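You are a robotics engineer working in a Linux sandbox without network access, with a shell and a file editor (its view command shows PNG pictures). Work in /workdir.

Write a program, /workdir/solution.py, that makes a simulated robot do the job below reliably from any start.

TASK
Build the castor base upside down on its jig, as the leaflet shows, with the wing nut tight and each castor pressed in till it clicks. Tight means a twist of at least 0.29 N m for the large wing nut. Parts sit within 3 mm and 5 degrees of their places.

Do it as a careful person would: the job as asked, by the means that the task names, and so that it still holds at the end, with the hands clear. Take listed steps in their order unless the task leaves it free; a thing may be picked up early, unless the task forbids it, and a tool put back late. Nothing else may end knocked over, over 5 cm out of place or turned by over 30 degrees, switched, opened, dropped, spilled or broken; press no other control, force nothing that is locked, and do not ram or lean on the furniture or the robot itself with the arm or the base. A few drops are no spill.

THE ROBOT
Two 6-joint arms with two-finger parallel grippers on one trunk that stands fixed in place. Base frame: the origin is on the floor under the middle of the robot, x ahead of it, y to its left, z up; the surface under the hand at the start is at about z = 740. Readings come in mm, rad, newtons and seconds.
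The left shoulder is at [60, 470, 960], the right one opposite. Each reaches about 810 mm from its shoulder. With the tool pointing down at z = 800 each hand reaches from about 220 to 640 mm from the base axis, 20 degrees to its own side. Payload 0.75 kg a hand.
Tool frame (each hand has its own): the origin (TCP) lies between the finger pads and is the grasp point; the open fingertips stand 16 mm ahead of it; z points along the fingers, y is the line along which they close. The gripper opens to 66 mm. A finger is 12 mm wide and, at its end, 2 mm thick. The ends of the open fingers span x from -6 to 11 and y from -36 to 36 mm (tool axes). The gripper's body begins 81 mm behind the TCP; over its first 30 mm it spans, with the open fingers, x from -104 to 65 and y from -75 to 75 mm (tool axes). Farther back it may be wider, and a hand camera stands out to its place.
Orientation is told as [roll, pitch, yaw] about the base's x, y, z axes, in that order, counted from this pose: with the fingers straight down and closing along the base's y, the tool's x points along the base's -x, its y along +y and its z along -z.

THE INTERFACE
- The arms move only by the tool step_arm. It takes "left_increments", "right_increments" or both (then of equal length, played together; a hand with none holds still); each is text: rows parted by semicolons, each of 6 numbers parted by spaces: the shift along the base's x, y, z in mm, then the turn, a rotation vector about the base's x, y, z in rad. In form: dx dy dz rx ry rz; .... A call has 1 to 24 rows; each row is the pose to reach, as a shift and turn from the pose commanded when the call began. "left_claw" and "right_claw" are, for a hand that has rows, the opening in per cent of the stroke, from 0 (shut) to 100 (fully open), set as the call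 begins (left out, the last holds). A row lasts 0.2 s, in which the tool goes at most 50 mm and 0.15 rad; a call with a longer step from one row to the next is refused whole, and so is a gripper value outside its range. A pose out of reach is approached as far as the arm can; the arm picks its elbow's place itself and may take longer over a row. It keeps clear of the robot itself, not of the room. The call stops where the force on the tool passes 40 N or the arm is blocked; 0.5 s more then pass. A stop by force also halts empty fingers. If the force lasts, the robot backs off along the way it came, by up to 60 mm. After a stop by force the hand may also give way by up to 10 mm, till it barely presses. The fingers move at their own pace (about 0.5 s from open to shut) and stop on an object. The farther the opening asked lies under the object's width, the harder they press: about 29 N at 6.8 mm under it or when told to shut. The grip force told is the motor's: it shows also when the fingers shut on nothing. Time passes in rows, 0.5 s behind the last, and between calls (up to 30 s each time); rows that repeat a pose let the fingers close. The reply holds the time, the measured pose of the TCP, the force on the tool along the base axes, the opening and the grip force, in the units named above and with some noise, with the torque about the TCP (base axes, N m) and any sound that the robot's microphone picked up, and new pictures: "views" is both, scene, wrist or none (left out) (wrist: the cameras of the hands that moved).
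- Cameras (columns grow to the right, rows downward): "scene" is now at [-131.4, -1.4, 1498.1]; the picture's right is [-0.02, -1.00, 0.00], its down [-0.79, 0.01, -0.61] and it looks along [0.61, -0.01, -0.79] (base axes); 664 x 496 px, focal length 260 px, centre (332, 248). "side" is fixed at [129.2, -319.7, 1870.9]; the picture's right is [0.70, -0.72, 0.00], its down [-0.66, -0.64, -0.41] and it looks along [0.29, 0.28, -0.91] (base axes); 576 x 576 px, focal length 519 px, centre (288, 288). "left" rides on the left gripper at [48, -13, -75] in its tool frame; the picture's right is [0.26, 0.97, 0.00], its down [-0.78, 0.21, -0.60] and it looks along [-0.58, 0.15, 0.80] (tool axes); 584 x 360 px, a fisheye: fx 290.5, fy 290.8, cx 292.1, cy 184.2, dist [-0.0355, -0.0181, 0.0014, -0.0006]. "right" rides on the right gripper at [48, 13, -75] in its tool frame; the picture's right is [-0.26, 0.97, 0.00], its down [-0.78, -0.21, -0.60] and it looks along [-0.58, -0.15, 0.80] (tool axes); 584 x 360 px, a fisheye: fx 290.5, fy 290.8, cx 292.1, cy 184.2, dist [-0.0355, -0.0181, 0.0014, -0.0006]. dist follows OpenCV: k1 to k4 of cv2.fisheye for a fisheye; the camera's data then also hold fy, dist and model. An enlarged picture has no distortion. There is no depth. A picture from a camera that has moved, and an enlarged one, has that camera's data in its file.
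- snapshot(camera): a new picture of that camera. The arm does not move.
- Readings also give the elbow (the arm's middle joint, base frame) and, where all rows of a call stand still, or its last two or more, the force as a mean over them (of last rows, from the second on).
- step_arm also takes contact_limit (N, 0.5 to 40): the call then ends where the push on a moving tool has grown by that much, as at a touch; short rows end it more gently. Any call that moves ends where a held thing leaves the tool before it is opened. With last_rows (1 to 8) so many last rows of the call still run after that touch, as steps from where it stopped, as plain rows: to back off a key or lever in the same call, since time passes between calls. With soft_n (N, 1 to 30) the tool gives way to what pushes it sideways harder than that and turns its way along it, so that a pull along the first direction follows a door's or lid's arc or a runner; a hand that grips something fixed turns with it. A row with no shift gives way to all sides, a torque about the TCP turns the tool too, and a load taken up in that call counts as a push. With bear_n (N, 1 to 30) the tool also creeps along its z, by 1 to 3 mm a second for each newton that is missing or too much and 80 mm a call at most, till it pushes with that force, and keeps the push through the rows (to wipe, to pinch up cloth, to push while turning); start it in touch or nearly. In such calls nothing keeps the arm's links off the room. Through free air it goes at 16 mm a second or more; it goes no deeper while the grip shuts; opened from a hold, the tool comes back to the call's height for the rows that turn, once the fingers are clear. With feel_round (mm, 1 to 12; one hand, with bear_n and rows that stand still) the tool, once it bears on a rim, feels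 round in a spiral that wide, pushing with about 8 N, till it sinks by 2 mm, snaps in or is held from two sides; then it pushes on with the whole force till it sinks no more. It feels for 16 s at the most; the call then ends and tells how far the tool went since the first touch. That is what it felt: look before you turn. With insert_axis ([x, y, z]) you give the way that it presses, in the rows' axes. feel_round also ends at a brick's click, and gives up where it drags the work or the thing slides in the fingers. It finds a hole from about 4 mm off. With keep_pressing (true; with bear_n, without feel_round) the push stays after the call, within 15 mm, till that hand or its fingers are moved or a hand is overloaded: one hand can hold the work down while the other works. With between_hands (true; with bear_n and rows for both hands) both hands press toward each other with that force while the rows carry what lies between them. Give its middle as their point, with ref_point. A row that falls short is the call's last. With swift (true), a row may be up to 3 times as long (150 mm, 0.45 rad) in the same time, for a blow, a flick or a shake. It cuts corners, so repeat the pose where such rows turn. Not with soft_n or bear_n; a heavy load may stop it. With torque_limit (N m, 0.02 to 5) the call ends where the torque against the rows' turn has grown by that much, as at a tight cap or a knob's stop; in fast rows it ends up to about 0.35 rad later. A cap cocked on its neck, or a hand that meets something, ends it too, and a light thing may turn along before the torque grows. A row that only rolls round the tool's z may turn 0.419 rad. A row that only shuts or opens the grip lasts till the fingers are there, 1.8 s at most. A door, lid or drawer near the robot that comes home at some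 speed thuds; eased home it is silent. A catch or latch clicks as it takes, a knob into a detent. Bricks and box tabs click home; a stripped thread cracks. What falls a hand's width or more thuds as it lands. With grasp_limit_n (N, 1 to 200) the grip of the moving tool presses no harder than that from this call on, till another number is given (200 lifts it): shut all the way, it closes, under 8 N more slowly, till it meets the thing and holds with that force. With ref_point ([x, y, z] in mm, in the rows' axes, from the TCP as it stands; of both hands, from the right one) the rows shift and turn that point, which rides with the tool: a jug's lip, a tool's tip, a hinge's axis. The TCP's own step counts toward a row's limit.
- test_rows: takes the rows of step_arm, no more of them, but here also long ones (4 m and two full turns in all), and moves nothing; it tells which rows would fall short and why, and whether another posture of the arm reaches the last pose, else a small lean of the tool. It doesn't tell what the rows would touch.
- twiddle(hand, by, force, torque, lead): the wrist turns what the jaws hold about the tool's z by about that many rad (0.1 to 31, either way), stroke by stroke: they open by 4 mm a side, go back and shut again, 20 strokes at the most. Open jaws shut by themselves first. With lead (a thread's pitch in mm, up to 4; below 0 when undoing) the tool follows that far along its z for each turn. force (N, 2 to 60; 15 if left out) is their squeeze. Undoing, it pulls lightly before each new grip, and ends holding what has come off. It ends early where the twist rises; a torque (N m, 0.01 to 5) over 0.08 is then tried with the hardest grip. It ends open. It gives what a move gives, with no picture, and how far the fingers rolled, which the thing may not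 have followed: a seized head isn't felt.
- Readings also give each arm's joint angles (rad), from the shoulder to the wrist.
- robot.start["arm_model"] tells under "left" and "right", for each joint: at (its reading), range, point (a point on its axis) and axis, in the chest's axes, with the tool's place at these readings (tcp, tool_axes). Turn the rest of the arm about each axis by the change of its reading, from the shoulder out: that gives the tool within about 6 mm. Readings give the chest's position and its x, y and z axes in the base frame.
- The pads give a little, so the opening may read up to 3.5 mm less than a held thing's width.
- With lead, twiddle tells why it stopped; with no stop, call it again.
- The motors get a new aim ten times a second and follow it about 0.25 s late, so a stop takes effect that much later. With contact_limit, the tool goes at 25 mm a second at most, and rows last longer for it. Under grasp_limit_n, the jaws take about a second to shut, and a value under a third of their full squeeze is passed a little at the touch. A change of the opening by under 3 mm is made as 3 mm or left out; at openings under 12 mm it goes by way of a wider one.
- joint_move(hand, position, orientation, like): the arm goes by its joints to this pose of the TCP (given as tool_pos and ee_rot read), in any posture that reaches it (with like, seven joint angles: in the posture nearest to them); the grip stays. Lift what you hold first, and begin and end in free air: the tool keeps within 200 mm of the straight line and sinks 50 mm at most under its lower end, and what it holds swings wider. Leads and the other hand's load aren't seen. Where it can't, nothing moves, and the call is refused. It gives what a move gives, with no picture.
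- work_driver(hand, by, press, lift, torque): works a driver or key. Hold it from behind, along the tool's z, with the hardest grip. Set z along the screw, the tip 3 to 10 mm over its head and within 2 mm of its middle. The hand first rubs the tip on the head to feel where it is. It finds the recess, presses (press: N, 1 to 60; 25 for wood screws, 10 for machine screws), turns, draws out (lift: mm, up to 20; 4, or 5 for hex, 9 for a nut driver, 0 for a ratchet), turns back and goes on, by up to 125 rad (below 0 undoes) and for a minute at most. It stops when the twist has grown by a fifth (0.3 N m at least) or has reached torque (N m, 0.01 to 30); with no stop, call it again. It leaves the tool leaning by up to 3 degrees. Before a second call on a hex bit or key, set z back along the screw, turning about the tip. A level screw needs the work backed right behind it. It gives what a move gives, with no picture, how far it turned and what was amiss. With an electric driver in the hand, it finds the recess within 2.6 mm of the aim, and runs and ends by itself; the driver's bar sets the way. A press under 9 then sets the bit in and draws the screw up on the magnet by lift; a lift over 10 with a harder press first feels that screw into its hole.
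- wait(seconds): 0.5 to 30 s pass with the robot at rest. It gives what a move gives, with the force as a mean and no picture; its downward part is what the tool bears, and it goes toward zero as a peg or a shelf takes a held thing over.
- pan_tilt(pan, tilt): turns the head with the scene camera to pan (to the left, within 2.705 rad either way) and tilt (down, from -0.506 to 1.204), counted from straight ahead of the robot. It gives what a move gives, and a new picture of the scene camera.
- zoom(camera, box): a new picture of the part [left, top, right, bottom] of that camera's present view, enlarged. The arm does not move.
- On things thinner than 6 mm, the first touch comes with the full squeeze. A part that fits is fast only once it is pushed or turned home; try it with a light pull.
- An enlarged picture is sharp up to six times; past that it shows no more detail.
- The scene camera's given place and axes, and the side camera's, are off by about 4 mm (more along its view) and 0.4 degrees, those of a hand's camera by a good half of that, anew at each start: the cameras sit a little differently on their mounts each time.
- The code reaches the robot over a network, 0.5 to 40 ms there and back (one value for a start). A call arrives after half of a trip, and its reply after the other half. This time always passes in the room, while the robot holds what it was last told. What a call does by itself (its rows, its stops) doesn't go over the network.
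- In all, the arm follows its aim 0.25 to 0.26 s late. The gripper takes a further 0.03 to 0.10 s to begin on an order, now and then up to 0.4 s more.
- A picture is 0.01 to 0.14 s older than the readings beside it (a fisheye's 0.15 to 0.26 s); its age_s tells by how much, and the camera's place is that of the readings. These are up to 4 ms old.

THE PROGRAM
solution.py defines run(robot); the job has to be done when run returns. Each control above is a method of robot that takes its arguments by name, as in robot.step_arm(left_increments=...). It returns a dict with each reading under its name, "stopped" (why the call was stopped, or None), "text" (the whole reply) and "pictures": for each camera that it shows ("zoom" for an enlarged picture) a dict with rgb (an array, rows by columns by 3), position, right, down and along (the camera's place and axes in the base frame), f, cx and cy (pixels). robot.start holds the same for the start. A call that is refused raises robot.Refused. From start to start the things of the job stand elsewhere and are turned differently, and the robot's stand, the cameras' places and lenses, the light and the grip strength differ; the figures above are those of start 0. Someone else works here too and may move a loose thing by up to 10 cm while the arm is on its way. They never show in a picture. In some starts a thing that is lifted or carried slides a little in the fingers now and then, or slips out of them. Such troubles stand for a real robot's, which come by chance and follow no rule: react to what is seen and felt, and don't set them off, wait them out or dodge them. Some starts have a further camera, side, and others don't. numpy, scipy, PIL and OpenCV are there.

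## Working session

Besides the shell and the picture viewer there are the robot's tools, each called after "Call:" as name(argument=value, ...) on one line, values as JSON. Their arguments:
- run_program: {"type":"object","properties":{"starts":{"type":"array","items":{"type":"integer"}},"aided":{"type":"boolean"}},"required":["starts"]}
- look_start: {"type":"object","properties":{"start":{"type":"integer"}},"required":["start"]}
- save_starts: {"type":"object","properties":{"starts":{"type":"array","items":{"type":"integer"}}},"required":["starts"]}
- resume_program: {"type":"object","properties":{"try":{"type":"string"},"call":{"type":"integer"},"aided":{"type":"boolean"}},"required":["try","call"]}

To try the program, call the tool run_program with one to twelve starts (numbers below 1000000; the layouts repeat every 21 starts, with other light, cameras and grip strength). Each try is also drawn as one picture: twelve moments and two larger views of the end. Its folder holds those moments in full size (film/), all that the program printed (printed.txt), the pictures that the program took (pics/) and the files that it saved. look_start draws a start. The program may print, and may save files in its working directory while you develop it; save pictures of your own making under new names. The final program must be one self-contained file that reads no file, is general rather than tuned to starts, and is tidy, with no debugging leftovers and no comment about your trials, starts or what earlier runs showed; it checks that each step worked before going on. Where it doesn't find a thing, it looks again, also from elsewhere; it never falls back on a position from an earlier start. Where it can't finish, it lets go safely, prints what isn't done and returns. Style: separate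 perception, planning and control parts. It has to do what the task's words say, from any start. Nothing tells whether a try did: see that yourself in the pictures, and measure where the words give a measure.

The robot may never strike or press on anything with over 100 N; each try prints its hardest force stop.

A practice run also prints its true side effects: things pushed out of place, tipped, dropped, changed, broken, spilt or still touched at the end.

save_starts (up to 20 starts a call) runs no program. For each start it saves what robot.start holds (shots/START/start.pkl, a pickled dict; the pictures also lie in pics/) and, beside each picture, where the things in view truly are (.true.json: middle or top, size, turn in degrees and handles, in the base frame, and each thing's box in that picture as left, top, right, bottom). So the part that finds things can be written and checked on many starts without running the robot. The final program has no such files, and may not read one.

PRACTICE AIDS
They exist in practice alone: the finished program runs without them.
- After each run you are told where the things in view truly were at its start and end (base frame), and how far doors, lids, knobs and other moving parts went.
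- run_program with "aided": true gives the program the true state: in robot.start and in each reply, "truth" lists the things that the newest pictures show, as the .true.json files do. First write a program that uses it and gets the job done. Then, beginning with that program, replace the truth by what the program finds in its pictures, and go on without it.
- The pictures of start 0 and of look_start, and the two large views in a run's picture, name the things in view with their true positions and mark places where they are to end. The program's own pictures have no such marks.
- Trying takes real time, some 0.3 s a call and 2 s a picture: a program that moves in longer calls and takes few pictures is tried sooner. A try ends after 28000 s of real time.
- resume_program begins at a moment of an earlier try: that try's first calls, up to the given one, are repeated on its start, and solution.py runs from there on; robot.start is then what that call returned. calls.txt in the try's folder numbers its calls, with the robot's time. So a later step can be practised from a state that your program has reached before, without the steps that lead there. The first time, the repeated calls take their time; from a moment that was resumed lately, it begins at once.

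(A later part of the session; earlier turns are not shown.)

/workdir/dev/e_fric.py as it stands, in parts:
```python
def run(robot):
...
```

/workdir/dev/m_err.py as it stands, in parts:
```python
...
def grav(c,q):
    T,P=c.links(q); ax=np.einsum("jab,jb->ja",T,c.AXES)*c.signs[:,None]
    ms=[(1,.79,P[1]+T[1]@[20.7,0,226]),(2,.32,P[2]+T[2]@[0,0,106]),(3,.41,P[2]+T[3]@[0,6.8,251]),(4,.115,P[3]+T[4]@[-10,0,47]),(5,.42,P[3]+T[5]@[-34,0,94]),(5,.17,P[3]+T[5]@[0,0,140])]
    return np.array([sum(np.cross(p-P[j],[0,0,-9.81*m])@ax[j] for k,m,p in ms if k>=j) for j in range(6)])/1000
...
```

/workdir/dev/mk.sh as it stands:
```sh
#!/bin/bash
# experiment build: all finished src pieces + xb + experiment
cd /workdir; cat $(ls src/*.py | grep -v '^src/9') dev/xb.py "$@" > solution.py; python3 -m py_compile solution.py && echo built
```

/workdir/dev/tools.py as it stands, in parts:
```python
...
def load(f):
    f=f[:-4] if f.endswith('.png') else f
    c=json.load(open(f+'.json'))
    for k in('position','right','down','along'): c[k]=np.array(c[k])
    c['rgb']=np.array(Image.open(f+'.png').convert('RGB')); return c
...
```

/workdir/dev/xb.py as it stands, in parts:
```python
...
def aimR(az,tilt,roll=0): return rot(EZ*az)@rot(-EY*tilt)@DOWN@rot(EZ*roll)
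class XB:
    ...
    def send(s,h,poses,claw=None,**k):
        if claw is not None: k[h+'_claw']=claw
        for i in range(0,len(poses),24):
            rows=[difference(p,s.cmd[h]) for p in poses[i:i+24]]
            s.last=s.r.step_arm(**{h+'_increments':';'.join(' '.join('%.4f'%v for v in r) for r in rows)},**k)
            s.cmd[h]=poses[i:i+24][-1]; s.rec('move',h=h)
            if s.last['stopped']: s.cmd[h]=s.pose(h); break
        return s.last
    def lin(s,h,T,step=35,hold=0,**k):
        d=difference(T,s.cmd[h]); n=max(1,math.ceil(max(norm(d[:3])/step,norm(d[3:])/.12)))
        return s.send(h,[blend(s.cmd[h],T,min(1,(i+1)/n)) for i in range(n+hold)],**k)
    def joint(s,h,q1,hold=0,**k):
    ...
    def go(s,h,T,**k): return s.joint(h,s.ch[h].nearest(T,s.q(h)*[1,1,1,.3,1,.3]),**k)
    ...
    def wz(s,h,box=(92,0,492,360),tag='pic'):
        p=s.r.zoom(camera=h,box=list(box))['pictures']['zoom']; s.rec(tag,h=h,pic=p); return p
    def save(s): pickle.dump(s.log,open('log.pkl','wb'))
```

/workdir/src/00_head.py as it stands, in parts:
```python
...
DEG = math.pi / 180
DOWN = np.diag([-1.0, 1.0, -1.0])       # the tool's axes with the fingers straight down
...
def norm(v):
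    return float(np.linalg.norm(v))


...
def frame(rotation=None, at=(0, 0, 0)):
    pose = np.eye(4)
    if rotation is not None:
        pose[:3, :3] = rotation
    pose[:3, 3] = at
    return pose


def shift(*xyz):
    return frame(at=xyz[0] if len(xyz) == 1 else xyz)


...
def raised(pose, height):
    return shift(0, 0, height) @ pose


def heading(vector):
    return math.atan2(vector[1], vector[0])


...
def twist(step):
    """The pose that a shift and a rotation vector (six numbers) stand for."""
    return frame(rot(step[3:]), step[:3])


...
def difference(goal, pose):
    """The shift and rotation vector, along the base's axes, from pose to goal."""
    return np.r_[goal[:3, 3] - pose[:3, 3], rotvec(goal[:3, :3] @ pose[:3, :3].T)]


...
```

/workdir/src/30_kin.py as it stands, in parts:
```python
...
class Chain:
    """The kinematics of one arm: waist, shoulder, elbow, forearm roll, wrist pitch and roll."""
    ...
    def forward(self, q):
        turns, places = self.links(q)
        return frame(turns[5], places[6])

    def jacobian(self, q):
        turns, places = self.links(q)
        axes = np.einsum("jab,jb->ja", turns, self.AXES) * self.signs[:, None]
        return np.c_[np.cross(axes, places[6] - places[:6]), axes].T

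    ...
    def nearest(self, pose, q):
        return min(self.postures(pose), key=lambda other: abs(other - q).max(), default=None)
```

```bash
cd /workdir/dev; cat > t1.py <<'E'
from m_err import *
for run in('006_start0','006_start1'):
  log=pickle.load(open(f'/workdir/runs/{run}/log.pkl','rb')); h='left'; c=CH[h]
  q0=c.nearest(log[0]['cmd'][h],np.zeros(6)); print(q0,grav(c,q0))
  for l in log[1:]:
    q=np.array(l[h+'_joint angles'])[Chain.JOINTS]
    tool=frame(Rotation.from_euler('xyz',l[h+'_ee_rot']).as_matrix()@DOWN,l[h+'_tool_pos']); qr=c.nearest(tool,q)
    dq=l.get('dq',np.zeros(6))
    if run[-1]=='1' and l['tag'] not in('stair','rep'): continue
    if l['tag']=='rand' and l['t']>48: continue
    print(l['tag'][:4],'%.1f'%l['t'],'%.1f'%dq[0],' '.join('%5.2f'%v for v in (q-q0)/DEG),'|',' '.join('%5.2f'%v for v in (qr-q0)/DEG-dq),l[h+'_ft_force'] if l['tag']!='rep' else l[h+'_tool_pos'])
E
python3 t1.py
```

```text
[ 0.758  0.655  1.124 -0.     1.363 -0.042] [0.    7.925 3.495 0.021 0.151 0.   ]
stai 3.1 0.0 -0.37 -0.50  1.31  0.80  0.01 -0.31 | -0.34 -0.61  1.41  0.79 -0.08 -0.27 [-4.7, 4.0, -0.1]
stai 3.8 0.3  0.04 -0.50  1.31  0.80 -0.10 -0.19 | -0.28 -0.85  1.66  0.50 -0.50 -0.39 [-3.6, 3.6, -0.6]
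stai 4.6 0.6  0.15 -0.21  1.08  1.09 -0.10 -0.14 | -0.41 -0.75  1.68  0.48 -0.68 -0.69 [-4.4, 4.4, -0.6]
stai 5.3 0.9  0.32  0.36  0.28  1.60  0.53  0.38 | -0.49 -0.55  1.32  0.71 -0.53 -0.46 [-5.1, 5.3, 0.2]
stai 6.0 1.2  0.95  0.70  0.11  1.60  0.70  0.78 | -0.26 -0.61  1.36  0.41 -0.54 -0.35 [-3.3, 3.9, -0.2]
stai 6.8 1.5  1.12  0.76  0.11  1.89  0.70  0.90 | -0.37 -0.75  1.58  0.40 -0.80 -0.63 [-3.3, 2.9, 0.7]
stai 7.6 1.8  1.53  1.39 -0.52  2.12  1.50  1.18 | -0.31 -0.50  1.37  0.32 -0.45 -0.64 [-3.0, 4.1, 0.7]
stai 8.3 2.1  1.75  1.51 -0.58  2.52  1.50  1.47 | -0.39 -0.73  1.60  0.45 -0.66 -0.62 [-3.8, 5.3, -0.2]
stai 9.1 1.8  1.75  1.51 -0.58  2.52  1.50  1.47 | -0.11 -0.41  1.28  0.74 -0.34 -0.35 [-4.4, 4.7, -0.6]
stai 9.8 1.5  1.35  1.51 -0.58  2.29  1.10  1.18 | -0.12 -0.09  0.95  0.81 -0.44 -0.33 [1.2, -0.2, 0.7]
stai 10.5 1.2  1.07  1.51 -0.58  2.29  1.10  0.90 | -0.16  0.19  0.67  0.98 -0.13 -0.22 [1.6, -0.8, 1.0]
stai 11.4 0.9  0.72  1.51 -0.52  1.60  1.04  0.78 | -0.10  0.53  0.41  0.69 -0.02 -0.06 [3.7, -3.9, -0.1]
stai 12.1 0.6  0.32  1.39 -0.52  1.49  1.04  0.38 | -0.27  0.80  0.18  0.87  0.24 -0.10 [0.4, -1.7, 0.4]
stai 13.0 0.3  0.15  1.39 -0.41  0.97  0.70 -0.14 | -0.09  1.11 -0.17  0.63  0.40 -0.32 [4.7, -5.5, 1.2]
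stai 13.8 -0.0 -0.08  1.28  0.40  0.92 -0.16 -0.31 | -0.09  1.29  0.39  0.88 -0.26 -0.22 [6.3, -5.6, -0.5]
stai 14.5 -0.3 -0.65  1.16  0.40  0.92 -0.16 -0.82 | -0.34  1.55  0.06  1.17  0.11 -0.35 [5.9, -5.0, -1.9]
stai 15.2 -0.6 -0.82  0.70  0.80  0.52 -0.56 -0.82 | -0.23  1.31  0.33  1.08 -0.10 -0.22 [5.5, -4.8, -0.8]
stai 16.0 -0.9 -1.05  0.70  0.91  0.00 -0.39 -1.34 | -0.13  1.58  0.01  0.95  0.41 -0.31 [2.9, -3.1, -2.2]
stai 16.7 -1.2 -1.22  0.30  0.97 -0.40 -0.68 -1.34 | -0.02  1.48 -0.13  0.87  0.40 -0.12 [5.5, -5.4, -0.9]
stai 17.4 -1.5 -1.57 -0.21  1.77 -0.69 -1.59 -1.51 | -0.05  1.31  0.25  0.79  0.01  0.06 [6.5, -6.0, -0.7]
stai 18.2 -1.8 -1.97 -0.21  1.89 -0.69 -1.59 -2.31 | -0.18  1.63 -0.01  1.09  0.23 -0.47 [4.2, -3.5, -0.8]
stai 19.0 -2.1 -2.37 -0.50  2.11 -0.97 -1.99 -2.54 | -0.20  1.59 -0.07  1.02  0.08 -0.40 [4.8, -5.7, -0.4]
stai 19.7 -1.8 -2.26 -0.61  2.29 -0.97 -2.11 -2.54 | -0.51  1.14  0.50  0.84 -0.33 -0.73 [1.9, -1.7, -1.1]
stai 20.5 -1.5 -1.86 -0.61  2.29 -0.97 -1.99 -2.31 | -0.38  0.81  0.84  0.53 -0.64 -0.72 [4.0, -2.4, -1.2]
stai 21.2 -1.2 -1.57 -0.73  2.29 -0.57 -1.76 -1.63 | -0.39  0.52  1.11  0.62 -0.64 -0.42 [2.5, -1.7, -0.3]
stai 21.9 -0.9 -1.17 -0.73  2.00 -0.52 -1.08 -1.40 | -0.30  0.19  1.09  0.42 -0.29 -0.48 [-3.2, 3.7, -1.5]
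stai 22.7 -0.6 -0.94 -0.73  1.77 -0.29 -1.08 -1.22 | -0.36 -0.06  1.24  0.31 -0.60 -0.58 [-1.2, 0.8, -0.7]
stai 23.4 -0.3 -0.65 -0.61  1.20  0.00 -0.50 -1.00 | -0.36 -0.32  0.87  0.29 -0.14 -0.65 [-5.3, 4.6, 0.2]
stai 24.1 0.0 -0.37 -0.61  1.20  0.40 -0.50 -0.42 | -0.36 -0.59  1.17  0.40 -0.45 -0.39 [-2.3, 2.1, 1.1]
wait 25.6 0.0 -0.37 -0.61  1.20  0.52 -0.50 -0.42 | -0.36 -0.57  1.15  0.46 -0.45 -0.40 [-1.5, 1.6, 0.8]
wait 27.2 0.0 -0.37 -0.61  1.20  0.52 -0.50 -0.42 | -0.36 -0.56  1.17  0.46 -0.48 -0.40 [-1.3, 0.9, 0.2]
wait 28.7 0.0 -0.37 -0.50  1.20  0.52 -0.50 -0.42 | -0.35 -0.54  1.16  0.46 -0.48 -0.40 [-0.9, 1.3, 0.9]
wait 30.2 0.0 -0.37 -0.50  1.20  0.52 -0.50 -0.42 | -0.35 -0.52  1.14  0.46 -0.49 -0.39 [-0.6, 1.2, -0.2]
step 30.9 2.0  1.93  1.39 -0.52  2.41  1.44  1.41 | -0.03 -0.64  1.53  0.43 -0.68 -0.53 [-5.9, 4.2, -0.4]
wait 32.0 0.0  1.93  1.51 -0.69  2.41  1.50  1.41 |  1.99  1.48 -0.67  2.43  1.40  1.49 [-4.5, 5.0, -0.8]
wait 33.0 0.0  1.93  1.56 -0.81  2.52  1.50  1.41 |  1.99  1.49 -0.70  2.43  1.41  1.49 [-3.2, 2.2, -0.2]
wait 34.0 0.0  1.93  1.56 -0.81  2.52  1.50  1.41 |  1.99  1.52 -0.71  2.43  1.39  1.49 [-2.8, 3.3, -0.2]
wait 35.0 0.0  1.93  1.56 -0.81  2.52  1.50  1.41 |  1.99  1.53 -0.73  2.43  1.41  1.49 [-2.7, 2.7, -0.6]
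rand 36.1 0.4  0.15  0.70 -0.92 -0.40  0.93  1.01 | -0.31  1.34  0.57  1.02 -0.11 -0.19 [4.5, -3.8, -1.3]
rand 37.0 0.3  0.15  0.59  0.57  1.89  0.70 -1.40 | -0.17 -0.11  0.43  0.52 -0.26  0.14 [1.5, -2.0, 1.8]
rand 37.9 1.1  0.84 -0.21  1.08 -0.11  0.70 -0.42 | -0.25  1.20  0.33  0.89 -0.31 -0.54 [5.7, -5.2, -2.3]
rand 38.9 -0.6 -0.94 -0.33 -0.18 -0.17  0.41 -0.14 | -0.37 -0.07  1.28  0.95 -0.08 -0.63 [-0.6, 1.3, -0.3]
rand 39.8 0.3  0.26 -0.21  2.11  1.72  0.30  0.09 | -0.09  0.15  0.57  0.30 -0.24 -0.31 [3.7, -2.7, 0.6]
rand 40.7 0.6  0.32 -0.33  0.17  1.38 -0.10 -0.54 | -0.26  0.05  1.33  0.81 -0.18 -0.00 [-1.5, 2.1, 0.2]
rand 41.7 -0.0 -0.14  0.19  2.40  0.29 -0.27 -0.82 | -0.13 -0.94  1.13  0.71 -0.57 -0.27 [-1.2, 1.2, 1.1]
rand 42.6 0.3  0.04  0.30  1.08  1.72 -0.96 -0.02 | -0.25  0.79  1.35  0.46 -0.16 -0.25 [1.4, -0.4, -0.8]
rand 43.5 -1.2 -1.45  0.30  2.11 -0.11  0.30 -1.22 | -0.18 -0.73  1.32  0.61 -0.89  0.17 [1.0, -1.1, 1.3]
rand 44.5 -0.5 -0.77  0.19  0.97  1.49 -0.79 -1.74 | -0.27  1.16  1.16  0.51 -0.05 -0.24 [2.4, -1.1, -1.7]
rand 45.4 -0.3 -0.77  0.07 -0.12  1.09 -0.79  0.09 | -0.45  1.06  1.02  0.85 -0.11 -0.46 [0.0, 0.0, -2.2]
rand 46.3 -0.9 -1.05  0.76 -0.12 -0.40  0.13  0.78 | -0.22 -0.56  0.38  0.87 -0.34 -0.50 [0.8, 0.4, 2.3]
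rand 47.3 -0.2 -0.54  0.88  0.57  0.17  0.24  1.07 | -0.34 -0.59  0.69  0.43 -0.33 -0.38 [1.6, -1.1, 2.1]
move 64.1 0.0 -0.37 -0.04 -2.18  0.92  4.31 -0.54 | -0.31 -0.06 -2.14  0.89  4.25 -0.43 [0.5, 0.1, -2.6]
rep 65.2 0.0 -0.37  0.07  0.17  0.92  0.13 -0.59 | -0.33  0.03  0.25  0.92  0.05 -0.57 [438.9, 110.8, 898.5]
move 65.9 0.0 -0.37 -0.04 -2.12  0.92  4.31 -0.71 | -0.35 -0.09 -2.04  0.88  4.19 -0.64 [0.6, 0.2, -2.5]
rep 67.1 0.0 -0.37  0.07  0.57  0.92 -0.10 -0.71 | -0.41 -0.02  0.74  0.91 -0.16 -0.66 [438.4, 112.4, 896.4]
move 67.8 0.0 -0.37 -0.04 -2.30  0.92  4.31 -0.71 | -0.38 -0.09 -2.26  0.89  4.18 -0.56 [-0.4, 0.3, -2.2]
rep 68.9 0.0 -0.37 -0.04  0.17  0.92  0.13 -0.71 | -0.40  0.02  0.20  0.92  0.05 -0.64 [439.5, 111.1, 898.8]
move 69.7 0.0 -0.37 -0.10 -2.58  0.92  4.42 -0.71 | -0.39 -0.00 -2.66  0.89  4.43 -0.68 [-1.3, 0.5, -2.8]
rep 70.8 0.0 -0.37 -0.04  0.51  0.92  0.01 -0.71 | -0.39  0.03  0.51  0.92 -0.08 -0.64 [438.8, 111.7, 897.2]
[ 0.758  0.655  1.124 -0.     1.363 -0.042] [0.    7.925 3.495 0.021 0.151 0.   ]
stai 3.1 0.0 -0.48 -0.50  0.51  0.92  0.53 -0.54 | -0.38 -0.56  0.57  0.86  0.43 -0.38 [-3.8, 4.7, -0.9]
stai 3.8 0.3 -0.25 -0.33  0.28  1.20  0.53 -0.42 | -0.58 -0.66  0.63  0.91  0.18 -0.71 [-5.0, 4.9, -0.8]
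stai 4.7 0.6  0.26 -0.04  0.17  1.38  0.70  0.09 | -0.39 -0.64  0.71  0.77  0.18 -0.54 [-4.3, 4.1, -0.9]
stai 5.4 0.9  0.44  0.47 -0.52  1.60  1.33  0.26 | -0.44 -0.45  0.48  0.69  0.33 -0.57 [-3.5, 4.0, 0.5]
stai 6.2 1.2  0.84  0.88 -0.81  1.89  1.62  0.61 | -0.32 -0.40  0.55  0.68  0.30 -0.55 [-3.1, 2.9, -0.5]
stai 7.0 1.5  0.95  0.88 -0.81  2.29  1.62  0.78 | -0.54 -0.57  0.71  0.79  0.14 -0.72 [-4.5, 4.0, -0.2]
stai 7.7 1.8  1.47  1.16 -0.81  2.41  1.85  1.18 | -0.36 -0.67  1.03  0.62 -0.00 -0.56 [-2.4, 3.2, 0.6]
stai 8.5 2.1  1.64  1.28 -0.81  2.81  1.85  1.30 | -0.49 -0.84  1.30  0.73 -0.35 -0.76 [-2.3, 3.5, 0.4]
stai 9.2 1.8  1.53  1.56 -1.38  2.81  2.02  1.30 | -0.25 -0.25  0.58  1.03  0.09 -0.52 [1.6, -1.6, 0.5]
stai 10.0 1.5  1.47  1.56 -1.38  2.29  2.02  1.07 | -0.10  0.10  0.19  0.79  0.43 -0.39 [2.0, -1.0, -0.1]
stai 10.8 1.2  1.07  1.56 -1.09  2.18  1.50  0.78 | -0.17  0.40  0.21  0.97  0.26 -0.45 [4.0, -4.2, 0.4]
stai 11.5 0.9  0.72  1.56 -0.98  2.12  1.50  0.49 | -0.15  0.66  0.02  1.21  0.48 -0.30 [3.0, -3.1, -0.1]
stai 12.2 0.6  0.44  1.56 -0.98  1.72  1.33  0.26 | -0.20  1.01 -0.37  1.09  0.71 -0.28 [4.4, -4.2, 0.4]
stai 13.0 0.3  0.04  1.56 -0.81  1.38  1.22 -0.02 | -0.26  1.31 -0.54  1.09  0.88 -0.29 [4.9, -4.8, -0.7]
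stai 13.7 -0.0 -0.25  1.39 -0.29  1.20  0.70 -0.19 | -0.20  1.36 -0.26  1.15  0.67 -0.20 [5.5, -6.3, -1.5]
stai 14.5 -0.3 -0.48  0.88  0.17  0.80  0.13 -0.82 | -0.15  1.16  0.03  1.18  0.24 -0.51 [6.3, -6.1, -0.9]
stai 15.2 -0.6 -0.94  0.88  0.17  0.80  0.01 -1.40 | -0.39  1.47 -0.30  1.47  0.58 -0.74 [2.7, -2.2, -1.4]
stai 15.9 -0.9 -1.05  0.59  0.51  0.11 -0.10 -1.40 | -0.12  1.52 -0.43  1.02  0.74 -0.43 [6.5, -5.9, 0.7]
stai 16.7 -1.2 -1.57  0.36  0.68  0.11 -0.27 -1.80 | -0.31  1.52 -0.45  1.33  0.82 -0.51 [4.3, -3.7, -1.0]
stai 17.4 -1.5 -1.74 -0.10  1.31 -0.11 -0.90 -1.91 | -0.26  1.33 -0.17  1.37  0.51 -0.40 [5.5, -4.7, -0.7]
stai 18.1 -1.8 -1.97 -0.50  1.48 -0.69 -1.08 -2.43 | -0.18  1.24 -0.10  1.11  0.49 -0.54 [5.4, -5.6, 0.0]
stai 18.9 -2.1 -2.43 -0.61  1.71 -0.80 -1.36 -2.83 | -0.36  1.46 -0.41  1.31  0.69 -0.63 [6.2, -4.6, -0.2]
stai 19.6 -1.8 -2.26 -0.61  1.71 -0.80 -1.48 -2.60 | -0.44  1.08  0.01  1.02  0.24 -0.83 [4.7, -4.1, 0.1]
stai 20.6 -1.5 -2.14 -0.73  1.71 -0.40 -1.08 -2.43 | -0.65  0.86  0.17  1.21  0.39 -0.98 [-0.2, -0.4, -1.8]
stai 21.3 -1.2 -1.74 -0.73  1.71 -0.29 -0.96 -2.14 | -0.53  0.48  0.52  0.91  0.17 -0.87 [-0.2, 0.7, -1.7]
stai 22.0 -0.9 -1.34 -0.73  1.37 -0.11 -0.50 -1.74 | -0.41  0.17  0.56  0.77  0.34 -0.73 [-1.9, 1.3, -2.0]
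stai 22.8 -0.6 -1.17 -0.73  0.91  0.17 -0.10 -1.63 | -0.53 -0.06  0.29  0.77  0.50 -1.02 [-3.6, 4.7, -0.7]
stai 23.5 -0.3 -0.77 -0.73  0.68  0.52  0.13 -0.94 | -0.43 -0.45  0.52  0.77  0.25 -0.58 [-4.8, 4.1, -0.8]
stai 24.2 0.0 -0.48 -0.61  0.68  0.80  0.13 -0.82 | -0.48 -0.59  0.68  0.70  0.06 -0.68 [-3.3, 3.6, -0.9]
rep 65.7 0.0 -0.37  0.30  0.40  1.09  0.24 -0.54 | -0.41  0.25  0.42  1.07  0.18 -0.51 [438.0, 112.0, 895.6]
rep 67.5 0.0 -0.37  0.19 -0.12  1.09  0.41 -0.54 | -0.42  0.18 -0.05  1.09  0.32 -0.47 [439.3, 110.8, 898.6]
rep 69.4 0.0 -0.37  0.19 -0.41  1.09  0.64 -0.54 | -0.40  0.18 -0.35  1.10  0.51 -0.51 [439.7, 110.2, 900.2]
rep 71.3 0.0 -0.37  0.19 -0.58  1.09  0.70 -0.54 | -0.39  0.14 -0.50  1.04  0.58 -0.42 [440.1, 109.9, 901.3]
```

```bash
cd /workdir/dev; cat > e_fric.py <<'E'
def run(robot):
    b=XB(robot); h='left'; c=b.ch[h]
    T=frame(aimR(-.8,0),[440,110,900]); b.go(h,raised(T,40),hold=3); b.lin(h,T,hold=3)
    def to(P,tag,n=1):
        b.send(h,[P]*n); b.log[-1]['tag']=tag
    for k in range(8): to(T,'same')
    for k in range(20): to(raised(T,-.5*k),'z')
    for k in range(20): to(raised(T,-10-.5*k),'z3',4)
    for k in range(6):
        b.lin(h,raised(T,30),hold=1); b.log[-1]['tag']='up'; b.lin(h,T,step=8,hold=2); b.log[-1]['tag']='rep'
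    for k in range(10): to(shift(.5*k,.5*k,0)@T,'side',1)
    b.save()
E
./mk.sh dev/e_fric.py
cat > t1.py <<'E'
from m_err import *
import sys
for run in sys.argv[1:]:
  log=pickle.load(open(f'/workdir/runs/{run}/log.pkl','rb')); h='left'; c=CH[h]
  q0=c.nearest(log[1]['cmd'][h],np.zeros(6)); print(q0,grav(c,q0))
  for l in log[1:]:
    q=np.array(l[h+'_joint angles'])[Chain.JOINTS]
    tool=frame(Rotation.from_euler('xyz',l[h+'_ee_rot']).as_matrix()@DOWN,l[h+'_tool_pos']); qr=c.nearest(tool,q); qc=c.nearest(l['cmd'][h],q)
    tau=c.jacobian(q).T@np.r_[l[h+'_ft_force'],np.array(l[h+'_torque'])*1000]/1000
    f=lambda a,p='%5.2f':' '.join(p%v for v in a)
    print(l['tag'][:4],'%.1f'%l['t'],'%.1f'%l['cmd'][h][2,3],f(tool[:3,3],'%.1f'),'|',f((qr-qc)/DEG),'|',f(tau))
E
```

```text
built
```

Call:
run_program(starts=[1])

```text
start 1: the program ran to its end; ended at 75 s after 72 calls; force stops 0; side effects: none; picture: runs/007_start1/film.png
truly, at the start (base frame, mm): stool leg middle [298.0, 334.0, 760.0], turned 112.0 degrees; castor bush middle [543.0, -489.0, 765.0], turned -34.0 degrees; stool leg middle [389.0, 299.0, 760.0], turned -90.0 degrees; castor bush middle [398.0, -108.0, 764.0], turned -103.0 degrees; stool leg middle [448.0, 234.0, 760.0], turned 93.0 degrees; castor bush middle [335.0, -461.0, 752.0], turned 110.0 degrees; stool leg middle [535.0, 260.0, 760.0], turned 93.0 degrees; castor bush middle [655.0, -466.0, 752.0], turned 89.0 degrees; stool leg middle [679.0, 220.0, 760.0], turned -97.0 degrees; castor bush middle [661.0, -114.0, 764.0], turned 138.0 degrees; clamp disc middle [625.0, -337.0, 748.0], turned -65.0 degrees; clamp washer middle [330.0, -350.0, 763.0], turned -90.0 degrees; stool castor middle [620.0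, -593.0, 761.0], turned -118.0 degrees; stool castor middle [273.0, -498.0, 761.0], turned 147.0 degrees; stool castor middle [672.0, -285.0, 761.0], turned 53.0 degrees; stool castor middle [442.0, -602.0, 761.0], turned 86.0 degrees
truly, at the end (base frame, mm): stool leg middle [298.0, 334.0, 760.0], turned 112.0 degrees; castor bush middle [543.0, -489.0, 765.0], turned -34.0 degrees; stool leg middle [389.0, 299.0, 760.0], turned -90.0 degrees; castor bush middle [398.0, -108.0, 764.0], turned -103.0 degrees; stool leg middle [448.0, 234.0, 760.0], turned 93.0 degrees; castor bush middle [335.0, -461.0, 752.0], turned 110.0 degrees; stool leg middle [535.0, 260.0, 760.0], turned 93.0 degrees; castor bush middle [655.0, -466.0, 752.0], turned 89.0 degrees; stool leg middle [679.0, 220.0, 760.0], turned -97.0 degrees; castor bush middle [661.0, -114.0, 764.0], turned 138.0 degrees; clamp disc middle [625.0, -337.0, 748.0], turned -65.0 degrees; clamp washer middle [330.0, -350.0, 763.0], turned -90.0 degrees; stool castor middle [620.0, -593.0, 761.0], turned -118.0 degrees; stool castor middle [273.0, -498.0, 761.0], turned 147.0 degrees; stool castor middle [672.0, -285.0, 761.0], turned 53.0 degrees; stool castor middle [442.0, -602.0, 761.0], turned 86.0 degrees
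```

```bash
cd /workdir/dev; python3 t1.py 007_start1
```

```text
[ 0.758  0.655  1.124  0.     1.363 -0.042] [ 0.     7.925  3.495  0.021  0.151 -0.   ]
move 4.0 900.0 439.7 110.1 906.5 | -0.29 -0.43 -0.49  0.82  0.85 -0.22 |  0.04 -1.19 -0.79  0.03 -0.04  0.04
same 4.7 900.0 439.6 110.1 906.3 | -0.29 -0.44 -0.44  0.82  0.80 -0.22 |  0.22 -0.82 -0.57  0.07 -0.03  0.01
same 5.5 900.0 439.6 110.2 906.0 | -0.29 -0.44 -0.37  0.82  0.74 -0.22 |  0.01 -0.58 -0.48 -0.01 -0.08  0.00
same 6.2 900.0 439.4 110.2 906.0 | -0.28 -0.48 -0.32  0.82  0.71 -0.21 | -0.18 -1.15 -0.81 -0.06 -0.08  0.01
same 7.0 900.0 439.4 110.2 905.8 | -0.28 -0.38 -0.46  0.82  0.87 -0.20 | -0.34 -0.80 -0.49 -0.15  0.03  0.01
same 7.7 900.0 439.3 110.3 905.6 | -0.28 -0.40 -0.38  0.82  0.81 -0.21 | -0.45 -0.60 -0.28 -0.18  0.09  0.00
same 8.4 900.0 439.3 110.3 905.5 | -0.28 -0.40 -0.36  0.82  0.79 -0.21 | -0.10 -0.51 -0.17 -0.06  0.17 -0.02
same 9.2 900.0 439.3 110.4 905.3 | -0.33 -0.40 -0.32  0.93  0.76 -0.28 |  0.29 -0.47 -0.26  0.12  0.04  0.01
same 9.9 900.0 439.3 110.4 905.1 | -0.33 -0.39 -0.30  0.93  0.73 -0.28 | -0.06 -0.35 -0.20 -0.01  0.04 -0.01
z 10.6 900.0 439.2 110.4 905.0 | -0.32 -0.31 -0.42  0.93  0.88 -0.27 | -0.47 -0.38 -0.25 -0.20  0.00 -0.01
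z 11.4 899.5 439.6 110.1 904.8 | -0.29 -0.40 -0.32  0.82  0.64 -0.22 | -0.51 -0.67 -0.44 -0.18 -0.01  0.00
z 12.1 899.0 439.4 110.3 904.6 | -0.33 -0.47 -0.24  0.94  0.64 -0.29 |  0.16 -0.29 -0.39  0.04 -0.15 -0.03
z 12.9 898.5 439.8 109.8 903.5 | -0.32 -0.30 -0.43  0.94  0.66 -0.28 | -0.07 -0.32 -0.15 -0.06  0.09 -0.04
z 13.6 898.0 439.9 109.7 902.6 | -0.28 -0.35 -0.27  0.83  0.43 -0.22 |  0.42 -1.15 -0.77  0.13 -0.05  0.00
z 14.3 897.5 439.8 109.8 902.4 | -0.28 -0.30 -0.41  0.82  0.64 -0.21 |  0.08 -1.17 -0.82 -0.00 -0.09 -0.03
z 15.1 897.0 439.7 109.8 902.0 | -0.27 -0.42 -0.23  0.83  0.45 -0.21 |  0.20 -0.28 -0.20  0.06  0.03  0.03
z 15.8 896.5 439.4 109.8 900.7 | -0.29 -0.33 -0.22  0.94  0.48 -0.37 | -0.07 -0.55 -0.59 -0.01 -0.18  0.01
z 16.6 896.0 439.3 109.9 900.5 | -0.29 -0.38 -0.19  0.94  0.50 -0.37 |  0.27 -0.87 -0.66  0.09 -0.11  0.00
z 17.3 895.5 439.3 109.9 900.3 | -0.29 -0.40 -0.22  0.94  0.55 -0.37 | -0.47 -0.76 -0.65 -0.20 -0.13 -0.03
z 18.0 895.0 439.5 109.9 899.7 | -0.31 -0.45 -0.11  0.95  0.37 -0.40 | -0.46 -1.39 -0.93 -0.17 -0.09 -0.01
z 18.8 894.5 439.5 110.0 899.5 | -0.31 -0.39 -0.27  0.94  0.59 -0.40 | -0.45 -0.64 -0.58 -0.17 -0.13  0.02
z 19.5 894.0 439.5 110.1 899.0 | -0.32 -0.50 -0.08  0.95  0.39 -0.41 |  0.51 -1.37 -1.05  0.18 -0.16 -0.01
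z 20.2 893.5 439.5 110.1 898.5 | -0.32 -0.41 -0.24  0.94  0.58 -0.41 |  0.18 -0.61 -0.41  0.06  0.00  0.01
z 21.0 893.0 439.6 110.0 898.1 | -0.32 -0.47 -0.15  0.95  0.43 -0.42 | -0.14 -1.03 -0.86 -0.03 -0.18  0.01
z 21.7 892.5 439.5 110.1 897.9 | -0.32 -0.43 -0.28  0.94  0.64 -0.41 |  0.38 -0.51 -0.40  0.08 -0.03  0.00
z 22.4 892.0 439.1 110.0 896.3 | -0.28 -0.43 -0.07  0.94  0.43 -0.38 | -0.14 -0.59 -0.50 -0.07 -0.09 -0.03
z 23.2 891.5 439.2 110.5 895.4 | -0.33 -0.38 -0.08  0.94  0.50 -0.42 | -0.12 -0.32  0.14 -0.05  0.32  0.03
z 23.9 891.0 439.2 110.6 895.2 | -0.34 -0.41 -0.08  0.94  0.54 -0.43 | -0.20 -0.15  0.33 -0.05  0.43  0.03
z 24.7 890.5 439.4 110.3 895.1 | -0.33 -0.35 -0.26  0.94  0.66 -0.42 | -0.00 -0.65 -0.30 -0.02  0.11  0.00
z3 26.0 890.0 439.3 110.3 894.5 | -0.32 -0.37 -0.22  0.94  0.63 -0.42 |  0.58 -0.86 -0.84  0.17 -0.26  0.00
z3 27.3 889.5 439.3 110.6 893.7 | -0.35 -0.40 -0.11  0.94  0.55 -0.44 |  0.03 -0.71 -0.81 -0.03 -0.33 -0.04
z3 28.7 889.0 439.1 110.5 892.9 | -0.32 -0.40 -0.04  0.94  0.49 -0.42 |  0.05 -0.94 -0.88  0.01 -0.23  0.01
z3 30.0 888.5 438.8 110.6 890.6 | -0.30 -0.19 -0.06  0.93  0.53 -0.34 |  0.02 -0.01  0.33  0.02  0.32  0.00
z3 31.4 888.0 438.8 110.6 890.4 | -0.30 -0.21 -0.09  0.93  0.57 -0.34 | -0.29 -0.37  0.24 -0.16  0.43  0.01
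z3 32.7 887.5 439.0 110.4 890.2 | -0.30 -0.25 -0.07  0.94  0.48 -0.35 | -0.09 -0.13 -0.31 -0.04 -0.14  0.00
z3 34.0 887.0 438.8 110.9 889.0 | -0.33 -0.23  0.03  0.93  0.47 -0.37 |  0.43 -0.04 -0.65  0.13 -0.47 -0.02
z3 35.4 886.5 438.9 110.7 888.6 | -0.32 -0.28  0.10  0.94  0.34 -0.37 | -0.23 -0.77 -0.88 -0.07 -0.32  0.00
z3 36.7 886.0 438.8 110.8 888.6 | -0.32 -0.25 -0.05  0.93  0.58 -0.37 | -0.22 -0.70 -0.13 -0.10  0.23 -0.02
z3 38.0 885.5 438.8 110.8 888.4 | -0.32 -0.27 -0.08  0.93  0.62 -0.37 |  0.30 -0.37  0.27  0.08  0.45  0.00
z3 39.4 885.0 439.0 110.6 888.2 | -0.32 -0.31 -0.06  0.94  0.53 -0.37 | -0.10 -0.16 -0.00 -0.03  0.13 -0.01
z3 40.7 884.5 439.1 110.5 887.6 | -0.32 -0.28 -0.11  0.94  0.54 -0.37 |  0.24 -1.01 -0.66  0.10 -0.04 -0.01
z3 42.0 884.0 439.0 110.6 887.3 | -0.32 -0.32 -0.07  0.94  0.55 -0.37 |  0.11 -0.51 -0.30  0.04  0.04  0.00
z3 43.4 883.5 439.1 110.6 887.0 | -0.33 -0.31 -0.12  0.94  0.59 -0.38 |  0.25 -0.94 -0.67  0.09 -0.05 -0.02
z3 44.7 883.0 439.1 110.6 886.7 | -0.33 -0.33 -0.14  0.94  0.62 -0.38 |  0.23 -0.73 -0.49  0.07 -0.01  0.00
z3 46.0 882.5 439.5 110.4 885.8 | -0.34 -0.30 -0.11  0.94  0.45 -0.46 | -0.76 -1.32 -0.89 -0.26 -0.07  0.03
z3 47.4 882.0 439.3 110.5 885.4 | -0.34 -0.35 -0.03  0.94  0.43 -0.46 | -0.01  0.04 -0.20 -0.00 -0.15 -0.01
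z3 48.7 881.5 439.0 110.6 884.5 | -0.32 -0.31 -0.04  0.94  0.50 -0.44 |  0.19 -0.51 -0.47  0.08 -0.11 -0.03
z3 50.1 881.0 439.0 110.7 884.2 | -0.33 -0.33 -0.03  0.94  0.52 -0.45 | -0.00 -0.52  0.25 -0.03  0.53 -0.03
z3 51.4 880.5 439.1 110.6 883.9 | -0.33 -0.40  0.06  0.95  0.39 -0.45 |  0.02 -0.72 -0.78  0.02 -0.27  0.01
up 52.5 930.0 437.9 112.3 915.1 | -0.36  1.59  0.10  0.88  0.48 -0.35 | -0.25  1.13  0.28 -0.10 -0.40  0.01
rep 54.3 900.0 439.5 110.5 898.2 | -0.34  0.37 -0.30  0.91  0.49 -0.41 | -0.03 -0.81 -1.35 -0.01 -0.75  0.01
up 55.2 930.0 437.4 111.3 916.3 | -0.25  1.52 -0.02  0.89  0.55 -0.23 | -0.23  0.86  0.45 -0.09 -0.09 -0.03
rep 57.0 900.0 438.6 109.8 898.7 | -0.22  0.30 -0.28  0.91  0.54 -0.29 | -0.13 -1.03 -1.39 -0.03 -0.65  0.00
up 57.9 930.0 436.2 112.6 914.8 | -0.28  1.25  0.75  0.94  0.16 -0.39 | -0.06  1.24  0.57  0.04 -0.19  0.03
rep 59.6 900.0 438.0 111.1 898.6 | -0.28  0.01  0.27  0.91  0.28 -0.35 |  0.13 -0.85 -1.31  0.07 -0.66  0.03
up 60.6 930.0 435.2 113.6 914.1 | -0.28  0.94  1.44  0.94 -0.22 -0.34 |  0.36  1.47  0.70  0.09 -0.17 -0.06
rep 62.3 900.0 438.1 111.6 900.7 | -0.33 -0.25  0.31  0.92  0.38 -0.40 | -0.21 -0.73 -0.86 -0.08 -0.35  0.02
up 63.2 930.0 436.7 113.3 917.0 | -0.35  0.95  0.87  0.89  0.12 -0.40 |  0.13  0.89  0.44  0.03 -0.12 -0.02
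rep 65.0 900.0 439.1 110.6 902.3 | -0.33 -0.32  0.13  0.94  0.24 -0.41 | -0.15 -0.83 -0.89 -0.02 -0.33  0.03
up 65.9 930.0 435.7 113.9 914.4 | -0.35  0.96  1.34  0.94 -0.14 -0.29 |  0.06  1.30  0.53  0.02 -0.27 -0.01
rep 67.7 900.0 439.1 110.5 902.5 | -0.32 -0.22 -0.08  0.93  0.46 -0.39 |  0.12 -0.39 -0.94  0.06 -0.56  0.00
side 68.4 900.0 439.0 110.6 902.3 | -0.32 -0.25 -0.00  0.93  0.41 -0.39 |  0.31 -0.58 -0.85  0.12 -0.37 -0.01
side 69.1 900.0 439.0 110.6 902.1 | -0.24 -0.24  0.03  0.93  0.37 -0.31 | -0.00  0.01  0.21  0.03  0.22  0.03
side 69.9 900.0 439.3 111.4 902.2 | -0.25 -0.33  0.16  0.93  0.33 -0.32 |  0.17 -0.92 -0.22  0.07  0.29  0.00
side 70.6 900.0 439.8 111.8 902.1 | -0.24 -0.30  0.14  0.93  0.33 -0.37 | -0.14 -0.32  0.11 -0.07  0.23  0.01
side 71.3 900.0 440.5 112.0 902.1 | -0.23 -0.18 -0.09  0.93  0.48 -0.36 |  0.41 -0.58 -0.08  0.16  0.28  0.02
side 72.1 900.0 440.8 112.3 902.0 | -0.20 -0.18 -0.07  0.93  0.47 -0.33 |  0.06  0.48  1.06  0.04  0.67  0.03
side 72.8 900.0 441.0 113.1 901.9 | -0.21 -0.27  0.11  0.93  0.38 -0.33 | -0.14 -0.17  0.17 -0.10  0.29 -0.02
side 73.5 900.0 441.0 113.1 901.7 | -0.13 -0.26  0.14  0.93  0.34 -0.26 | -0.03 -0.50 -0.43 -0.03 -0.09  0.01
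side 74.3 900.0 442.1 113.9 901.7 | -0.20 -0.21  0.04  0.92  0.39 -0.32 |  0.56  0.51  1.28  0.16  0.83 -0.01
side 75.0 900.0 442.8 115.0 901.6 | -0.26 -0.26  0.16  0.92  0.33 -0.39 |  0.25  0.28  1.17  0.08  0.87  0.03
```

```bash
cd /workdir/dev; cat > t1.py <<'E'
from m_err import *
for run in('005_start2','005_start0'):
    log=pickle.load(open(f'/workdir/runs/{run}/log.pkl','rb'))
    print(log[0]['chest position'],log[0]['chest axes'])
    E=[d for d in D if d['run']==run and d['tag']=='pic']; hub=[l for l in log if l['tag']=='scene'][0]['hub']*[1,1,0]+[0,0,740]
    for name,sig in(('hub xy yaw',[10,10,.01,1e-5,1e-5,.05]+[1e-3]*3+[1e-5]*3),('hub 6',[10,10,10,.02,.02,.05]+[1e-3]*3+[1e-5]*3),('hub6+bases',[10,10,10,.02,.02,.05]+[5]*3+[.01]*3)):
        sg=np.r_[([.05]*6+[3]*3+[.006]*3+sig[6:])*2,sig[:6]]
        def res(z,pr=True):
            x=z*sg; r=[]; H=shift(hub)@twist(x[36:])@shift(-hub)
            for d in E:
                a=x[:18] if d['h']=='left' else x[18:36]; c=CH[d['h']]
                T=shift(c.shoulder)@twist(a[12:])@shift(-c.shoulder)@c.forward(d['qr']+a[:6])@twist(a[6:12])
                r.append(difference(H@d['true'],T)*[1,1,1,200,200,200])
            return np.r_[np.ravel(r)/.4,z] if pr else np.array(r)
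        s=least_squares(res,np.zeros(42),loss='soft_l1'); r=res(s.x,False); x=s.x*sg
        print(run[-1],len(E),name,'rms mm',np.sqrt((r[:,:3]**2).mean(0)).round(2),'deg',(np.sqrt((r[:,3:]**2).mean(0))/200/DEG).round(2),'med',np.median(abs(r),0).round(2))
        for a in(x[:18],x[18:36]): print('   off',(a[:6]/DEG).round(2),'mount',a[6:9].round(1),(a[9:12]/DEG).round(2),'base',a[12:15].round(1),(a[15:]/DEG).round(2))
        print('   hub',x[36:39].round(1),(x[39:]/DEG).round(2))
st=pickle.load(open('/workdir/shots/0/start.pkl','rb')); print(st['pictures']['left']['position'],st['pictures']['left']['right'],st['left_tool_pos'])
for i in range(6):
    st=pickle.load(open(f'/workdir/shots/{i}/start.pkl','rb')); print(st['chest position'],st['arm_model']['left']['point'][1],st['arm_model']['right']['point'][1],st['left_grip_width'],[round(st['pictures'][h]['f'],1) for h in('left','right','scene')])
E
python3 t1.py
```

```text
[-0.2, -0.0, 960.0] [[1.0, 0.0, 0.0], [0.0, 1.0, 0.0], [0.0, 0.0, 1.0]]
2 56 hub xy yaw rms mm [0.74 0.82 0.72] deg [0.19 0.13 0.22] med [0.42 0.36 0.38 0.34 0.21 0.46]
   off [-1.77 -0.1   0.02  3.55  2.62 -3.5 ] mount [ 0.9 -0.3 -2.6] [ 0.12 -0.01  0.03] base [0. 0. 0.] [-0.  0.  0.]
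   off [ 0.1  -0.24  0.05  1.51 -0.45  1.19] mount [-2.5 -1.4  1. ] [ 0.24 -0.19  0.02] base [-0. -0. -0.] [ 0.  0. -0.]
   hub [-1.8  3.1  0. ] [-0.   -0.    0.68]
2 56 hub 6 rms mm [0.74 0.8  0.47] deg [0.13 0.1  0.19] med [0.4  0.32 0.35 0.23 0.21 0.29]
   off [-1.74 -0.38 -0.04  3.43  2.6  -3.49] mount [ 0.9 -0.3 -2.1] [ 0.08 -0.03  0.03] base [ 0.  0. -0.] [-0. -0.  0.]
   off [ 0.12 -0.49 -0.04  1.27 -0.32  1.28] mount [-2.5 -1.4  0.3] [ 0.34 -0.13  0.02] base [ 0. -0.  0.] [ 0.  0. -0.]
   hub [-0.1  2.   3.3] [-0.18 -0.38  0.65]
2 56 hub6+bases rms mm [0.66 0.64 0.27] deg [0.05 0.05 0.19] med [0.31 0.22 0.18 0.09 0.09 0.28]
   off [-1.45  0.25 -0.12  3.49  2.56 -3.34] mount [ 0.7 -0.5 -1.9] [0.15 0.01 0.03] base [0.8 1.8 0.6] [-0.21 -0.28  0.05]
   off [ 0.28 -0.51 -0.21  1.25 -0.35  1.47] mount [-2.9 -1.3  0.9] [ 0.37 -0.11  0.02] base [-0.4 -2.5 -0.8] [0.03 0.37 0.01]
   hub [-1.5  2.1  1. ] [-0.04 -0.17  0.61]
[-0.1, -0.1, 960.1] [[1.0, 0.0, 0.0], [0.0, 1.0, 0.0], [0.0, 0.0, 1.0]]
0 41 hub xy yaw rms mm [2.3  2.43 1.76] deg [0.15 0.4  0.64] med [0.38 0.35 0.25 0.16 0.15 0.41]
   off [ 0.42  0.03 -0.07 -1.6   1.15 -0.56] mount [-2.   1.6  1.2] [0.13 0.33 0.01] base [ 0. -0.  0.] [ 0. -0. -0.]
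   off [ 0.99 -0.21  0.42 -1.54 -1.03 -1.61] mount [-1.8 -0.8  0.5] [ 0.13  0.1  -0.02] base [0. 0. 0.] [0. 0. 0.]
   hub [-1.8  1.3 -0. ] [-0.   -0.    0.42]
0 41 hub 6 rms mm [2.22 2.45 1.54] deg [0.16 0.4  0.65] med [0.38 0.26 0.17 0.22 0.18 0.38]
   off [ 0.36 -0.11  0.29 -1.53  1.09 -0.54] mount [-2.1  1.5  3.3] [0.05 0.17 0.01] base [ 0. -0. -0.] [ 0. -0. -0.]
   off [ 1.06 -0.09  0.47 -1.58 -1.11 -1.65] mount [-1.8 -0.8  0.9] [ 0.14  0.13 -0.02] base [0. 0. 0.] [-0.  0.  0.]
   hub [-2.4  1.4 -2.1] [-0.14  0.02  0.51]
0 41 hub6+bases rms mm [2.28 2.42 1.53] deg [0.17 0.4  0.65] med [0.26 0.29 0.18 0.12 0.07 0.49]
   off [ 0.16  0.06  0.47 -1.52  1.01 -0.74] mount [-2.1  1.6  2.5] [0.08 0.02 0.01] base [ 0.8 -2.   1.1] [ 0.02 -0.16 -0.01]
   off [ 0.89 -0.37  0.51 -1.58 -1.06 -1.71] mount [-1.7 -0.8  0.7] [ 0.18  0.1  -0.02] base [-0.2  1.5 -0.6] [-0.06  0.25  0.03]
   hub [-2.1  1.8 -2.1] [-0.04  0.09  0.45]
[ 304.3  213.  1152.9] [-0.253  0.967  0.014] [351.2, 226.3, 1078.4]
[-0.1, -0.1, 960.1] [60.0, 470.0, 0.0] [60.0, -470.0, 0.0] 66.1 [290.5, 290.5, 259.6]
[-0.1, 0.0, 960.0] [60.0, 470.0, 0.0] [60.0, -470.0, 0.0] 66.0 [290.5, 290.5, 287.6]
[-0.2, -0.0, 960.0] [60.0, 470.0, 0.0] [60.0, -470.0, 0.0] 66.0 [290.5, 290.5, 317.2]
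[-0.0, -0.0, 960.0] [60.0, 470.0, 0.0] [60.0, -470.0, 0.0] 65.9 [290.5, 290.5, 285.2]
[-0.2, -0.0, 960.1] [60.0, 470.0, 0.0] [60.0, -470.0, 0.0] 66.0 [290.5, 290.5, 317.6]
[0.1, 0.0, 959.8] [60.0, 470.0, 0.0] [60.0, -470.0, 0.0] 66.0 [290.5, 290.5, 249.0]
```

```bash
cd /workdir/dev; cat >> xb.py <<'E'
    def campose(s,h,point,az,elev,dist,roll=0):
        """tool pose whose camera sees point (22 deg off the tool z) from azimuth az (direction of sight), elev above the horizon"""
        R=aimR(az,math.pi/2-elev-22*DEG,roll); cam=np.array([48,13*(1 if h=='right' else -1),-75.]); d=np.array([-math.sin(22*DEG),0,math.cos(22*DEG)])
        return frame(R,np.array(point,float)-R@(cam+d*dist))
    def safe(s,h,T,z=930,**k):
        if norm(T[:3,3]-s.cmd[h][:3,3])>30:
            if s.cmd[h][2,3]<z-60: s.lin(h,raised(s.cmd[h],60),step=45)
            if T[2,3]<z-60: s.go(h,raised(T,60)); return s.lin(h,T,hold=2,**k)
        return s.go(h,T,hold=2,**k)
    def calib(s,h,hub):
        c=s.ch[h]; az=heading(hub-c.shoulder)
        for daz,el,d,roll in((0,60,230,0),(.7,45,220,0),(-.7,45,220,0),(0,30,260,0),(0,60,230,1.3),(0,60,230,-1.3)):
            T=s.campose(h,hub,az+daz,el*DEG,d,roll); q=c.nearest(T,np.array([0,0,1.5,0,1,0]))
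            if q is None or q[4]<.3: print('skip',h,daz,el,roll,q); continue
            s.joint(h,q,hold=2); s.wz(h,tag='cal')
E
cat > e_model.py <<'E'
def run(robot):
    b=XB(robot); hub=np.array([500,15,790.])
    park={'left':frame(aimR(.3,0),[330,550,1080]),'right':frame(aimR(-.3,0),[330,-550,1080])}
    for h in park: b.go(h,park[h])
    for h in park:
        b.calib(h,hub); b.go(h,park[h])
    box=(146,0,438,230)
    def views(h,name,P,specs):
        for az,el,d in specs:
            T=b.campose(h,P,az*DEG,el*DEG,d); q=b.ch[h].nearest(T,np.array([0,0,1.5,0,1,0]))
            if q is None or q[4]<.25 or b.ch[h].nearest(raised(T,60),q) is None: print('skip',name,az,el,q); continue
            b.safe(h,T); b.wz(h,(200,30,384,190) if name not in('leg','disc') else box,tag=name)
    views('right','castor',[448,-515,761],[(0,65,160),(-60,35,190),(45,30,190),(-25,25,200)])
    views('right','nut',[300,-372,750],[(20,65,150),(90,35,170),(-50,40,170)])
    views('right','washer',[330,-250,760],[(40,65,150),(90,35,180),(-30,40,180)])
    views('right','bush',[484,-227,752],[(30,65,150),(90,35,180)])
    views('right','lying',[290,-140,752],[(50,65,170),(100,40,190)])
    views('right','disc',[670,-269,748],[(20,50,200),(40,30,210)])
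    b.safe('right',park['right'])
    views('left','leg',[405,237,765],[(-40,65,220),(-90,40,220),(5,35,240),(-130,45,240)])
    views('left','head',[330,230,765],[(-40,50,160),(-90,40,170)])
    # fingers
    b.safe('left',frame(aimR(0,0),[420,300,1000])); b.go('left',frame(aimR(0,1.2),[560,150,1100]))
    b.go('right',frame(aimR(0,1.2),[560,-200,1100]))
    for claw in(100,50,0):
        for h in park: b.send(h,[b.cmd[h]]*3,claw=claw); b.wz(h,tag='finger')
    b.go('right',frame(aimR(math.pi/2,math.pi/2-.3),[420,-130,1050]),claw=100)
    for roll in(0,1.57,2.9):
        b.go('left',frame(aimR(0,0,roll),[400,90,1000]),claw=100,hold=2); b.wz('right',(0,0,584,360),tag='grip'); b.wz('right',(92,0,492,360),tag='grip')
    b.save()
E
./mk.sh dev/e_model.py
```

```text
built
```

Call:
run_program(starts=[0])

```text
start 0: the program ran to its end; ended at 150 s after 119 calls; force stops 0; side effects: none; picture: runs/008_start0/film.png
truly, at the start (base frame, mm): stool leg middle [405.0, 237.0, 760.0], turned 5.0 degrees; castor bush middle [279.0, -311.0, 752.0], turned 180.0 degrees; stool leg middle [338.0, 379.0, 760.0], turned -111.0 degrees; castor bush middle [358.0, -165.0, 752.0], turned -89.0 degrees; stool leg middle [452.0, 390.0, 760.0], turned 89.0 degrees; castor bush middle [290.0, -134.0, 750.0], turned -36.0 degrees; stool leg middle [514.0, 373.0, 760.0], turned 90.0 degrees; castor bush middle [597.0, -15.0, 764.0], turned 129.0 degrees; stool leg middle [646.0, 360.0, 760.0], turned -109.0 degrees; castor bush middle [484.0, -227.0, 752.0], turned 160.0 degrees; clamp disc middle [670.0, -269.0, 748.0], turned -97.0 degrees; clamp washer middle [330.0, -250.0, 763.0], turned -90.0 degrees; stool castor middle [293.0, -167.0, 761.0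], turned 28.0 degrees; stool castor middle [663.0, -341.0, 761.0], turned -1.0 degrees; stool castor middle [448.0, -515.0, 761.0], turned 132.0 degrees; stool castor middle [536.0, -255.0, 761.0], turned 74.0 degrees
truly, at the end (base frame, mm): stool leg middle [405.0, 237.0, 760.0], turned 5.0 degrees; castor bush middle [279.0, -311.0, 752.0], turned 180.0 degrees; stool leg middle [338.0, 379.0, 760.0], turned -111.0 degrees; castor bush middle [358.0, -165.0, 752.0], turned -89.0 degrees; stool leg middle [452.0, 390.0, 760.0], turned 89.0 degrees; castor bush middle [290.0, -134.0, 750.0], turned -36.0 degrees; stool leg middle [514.0, 373.0, 760.0], turned 90.0 degrees; castor bush middle [597.0, -15.0, 764.0], turned 129.0 degrees; stool leg middle [646.0, 360.0, 760.0], turned -109.0 degrees; castor bush middle [484.0, -227.0, 752.0], turned 160.0 degrees; clamp disc middle [670.0, -269.0, 748.0], turned -97.0 degrees; clamp washer middle [330.0, -250.0, 763.0], turned -90.0 degrees; stool castor middle [293.0, -167.0, 761.0], turned 28.0 degrees; stool castor middle [663.0, -341.0, 761.0], turned -1.0 degrees; stool castor middle [448.0, -515.0, 761.0], turned 132.0 degrees; stool castor middle [536.0, -255.0, 761.0], turned 74.0 degrees
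skip left 0 30 0 [ 0.767  0.259  1.984  0.093  0.236 -0.118]
skip left 0 60 1.3 None
skip right 0 30 0 [ 0.801  0.316  1.892  0.077  0.27  -0.1  ]
skip right 0 60 1.3 None
skip right 0 60 -1.3 None
skip castor 45 30 [-0.664  0.306  2.215 -2.147 -0.816  0.913]
skip castor -25 25 [ 0.232  0.08   2.742  0.989 -0.531 -0.396]
skip nut 90 35 [-0.266  0.203  2.44  -2.357 -0.839  0.668]
```

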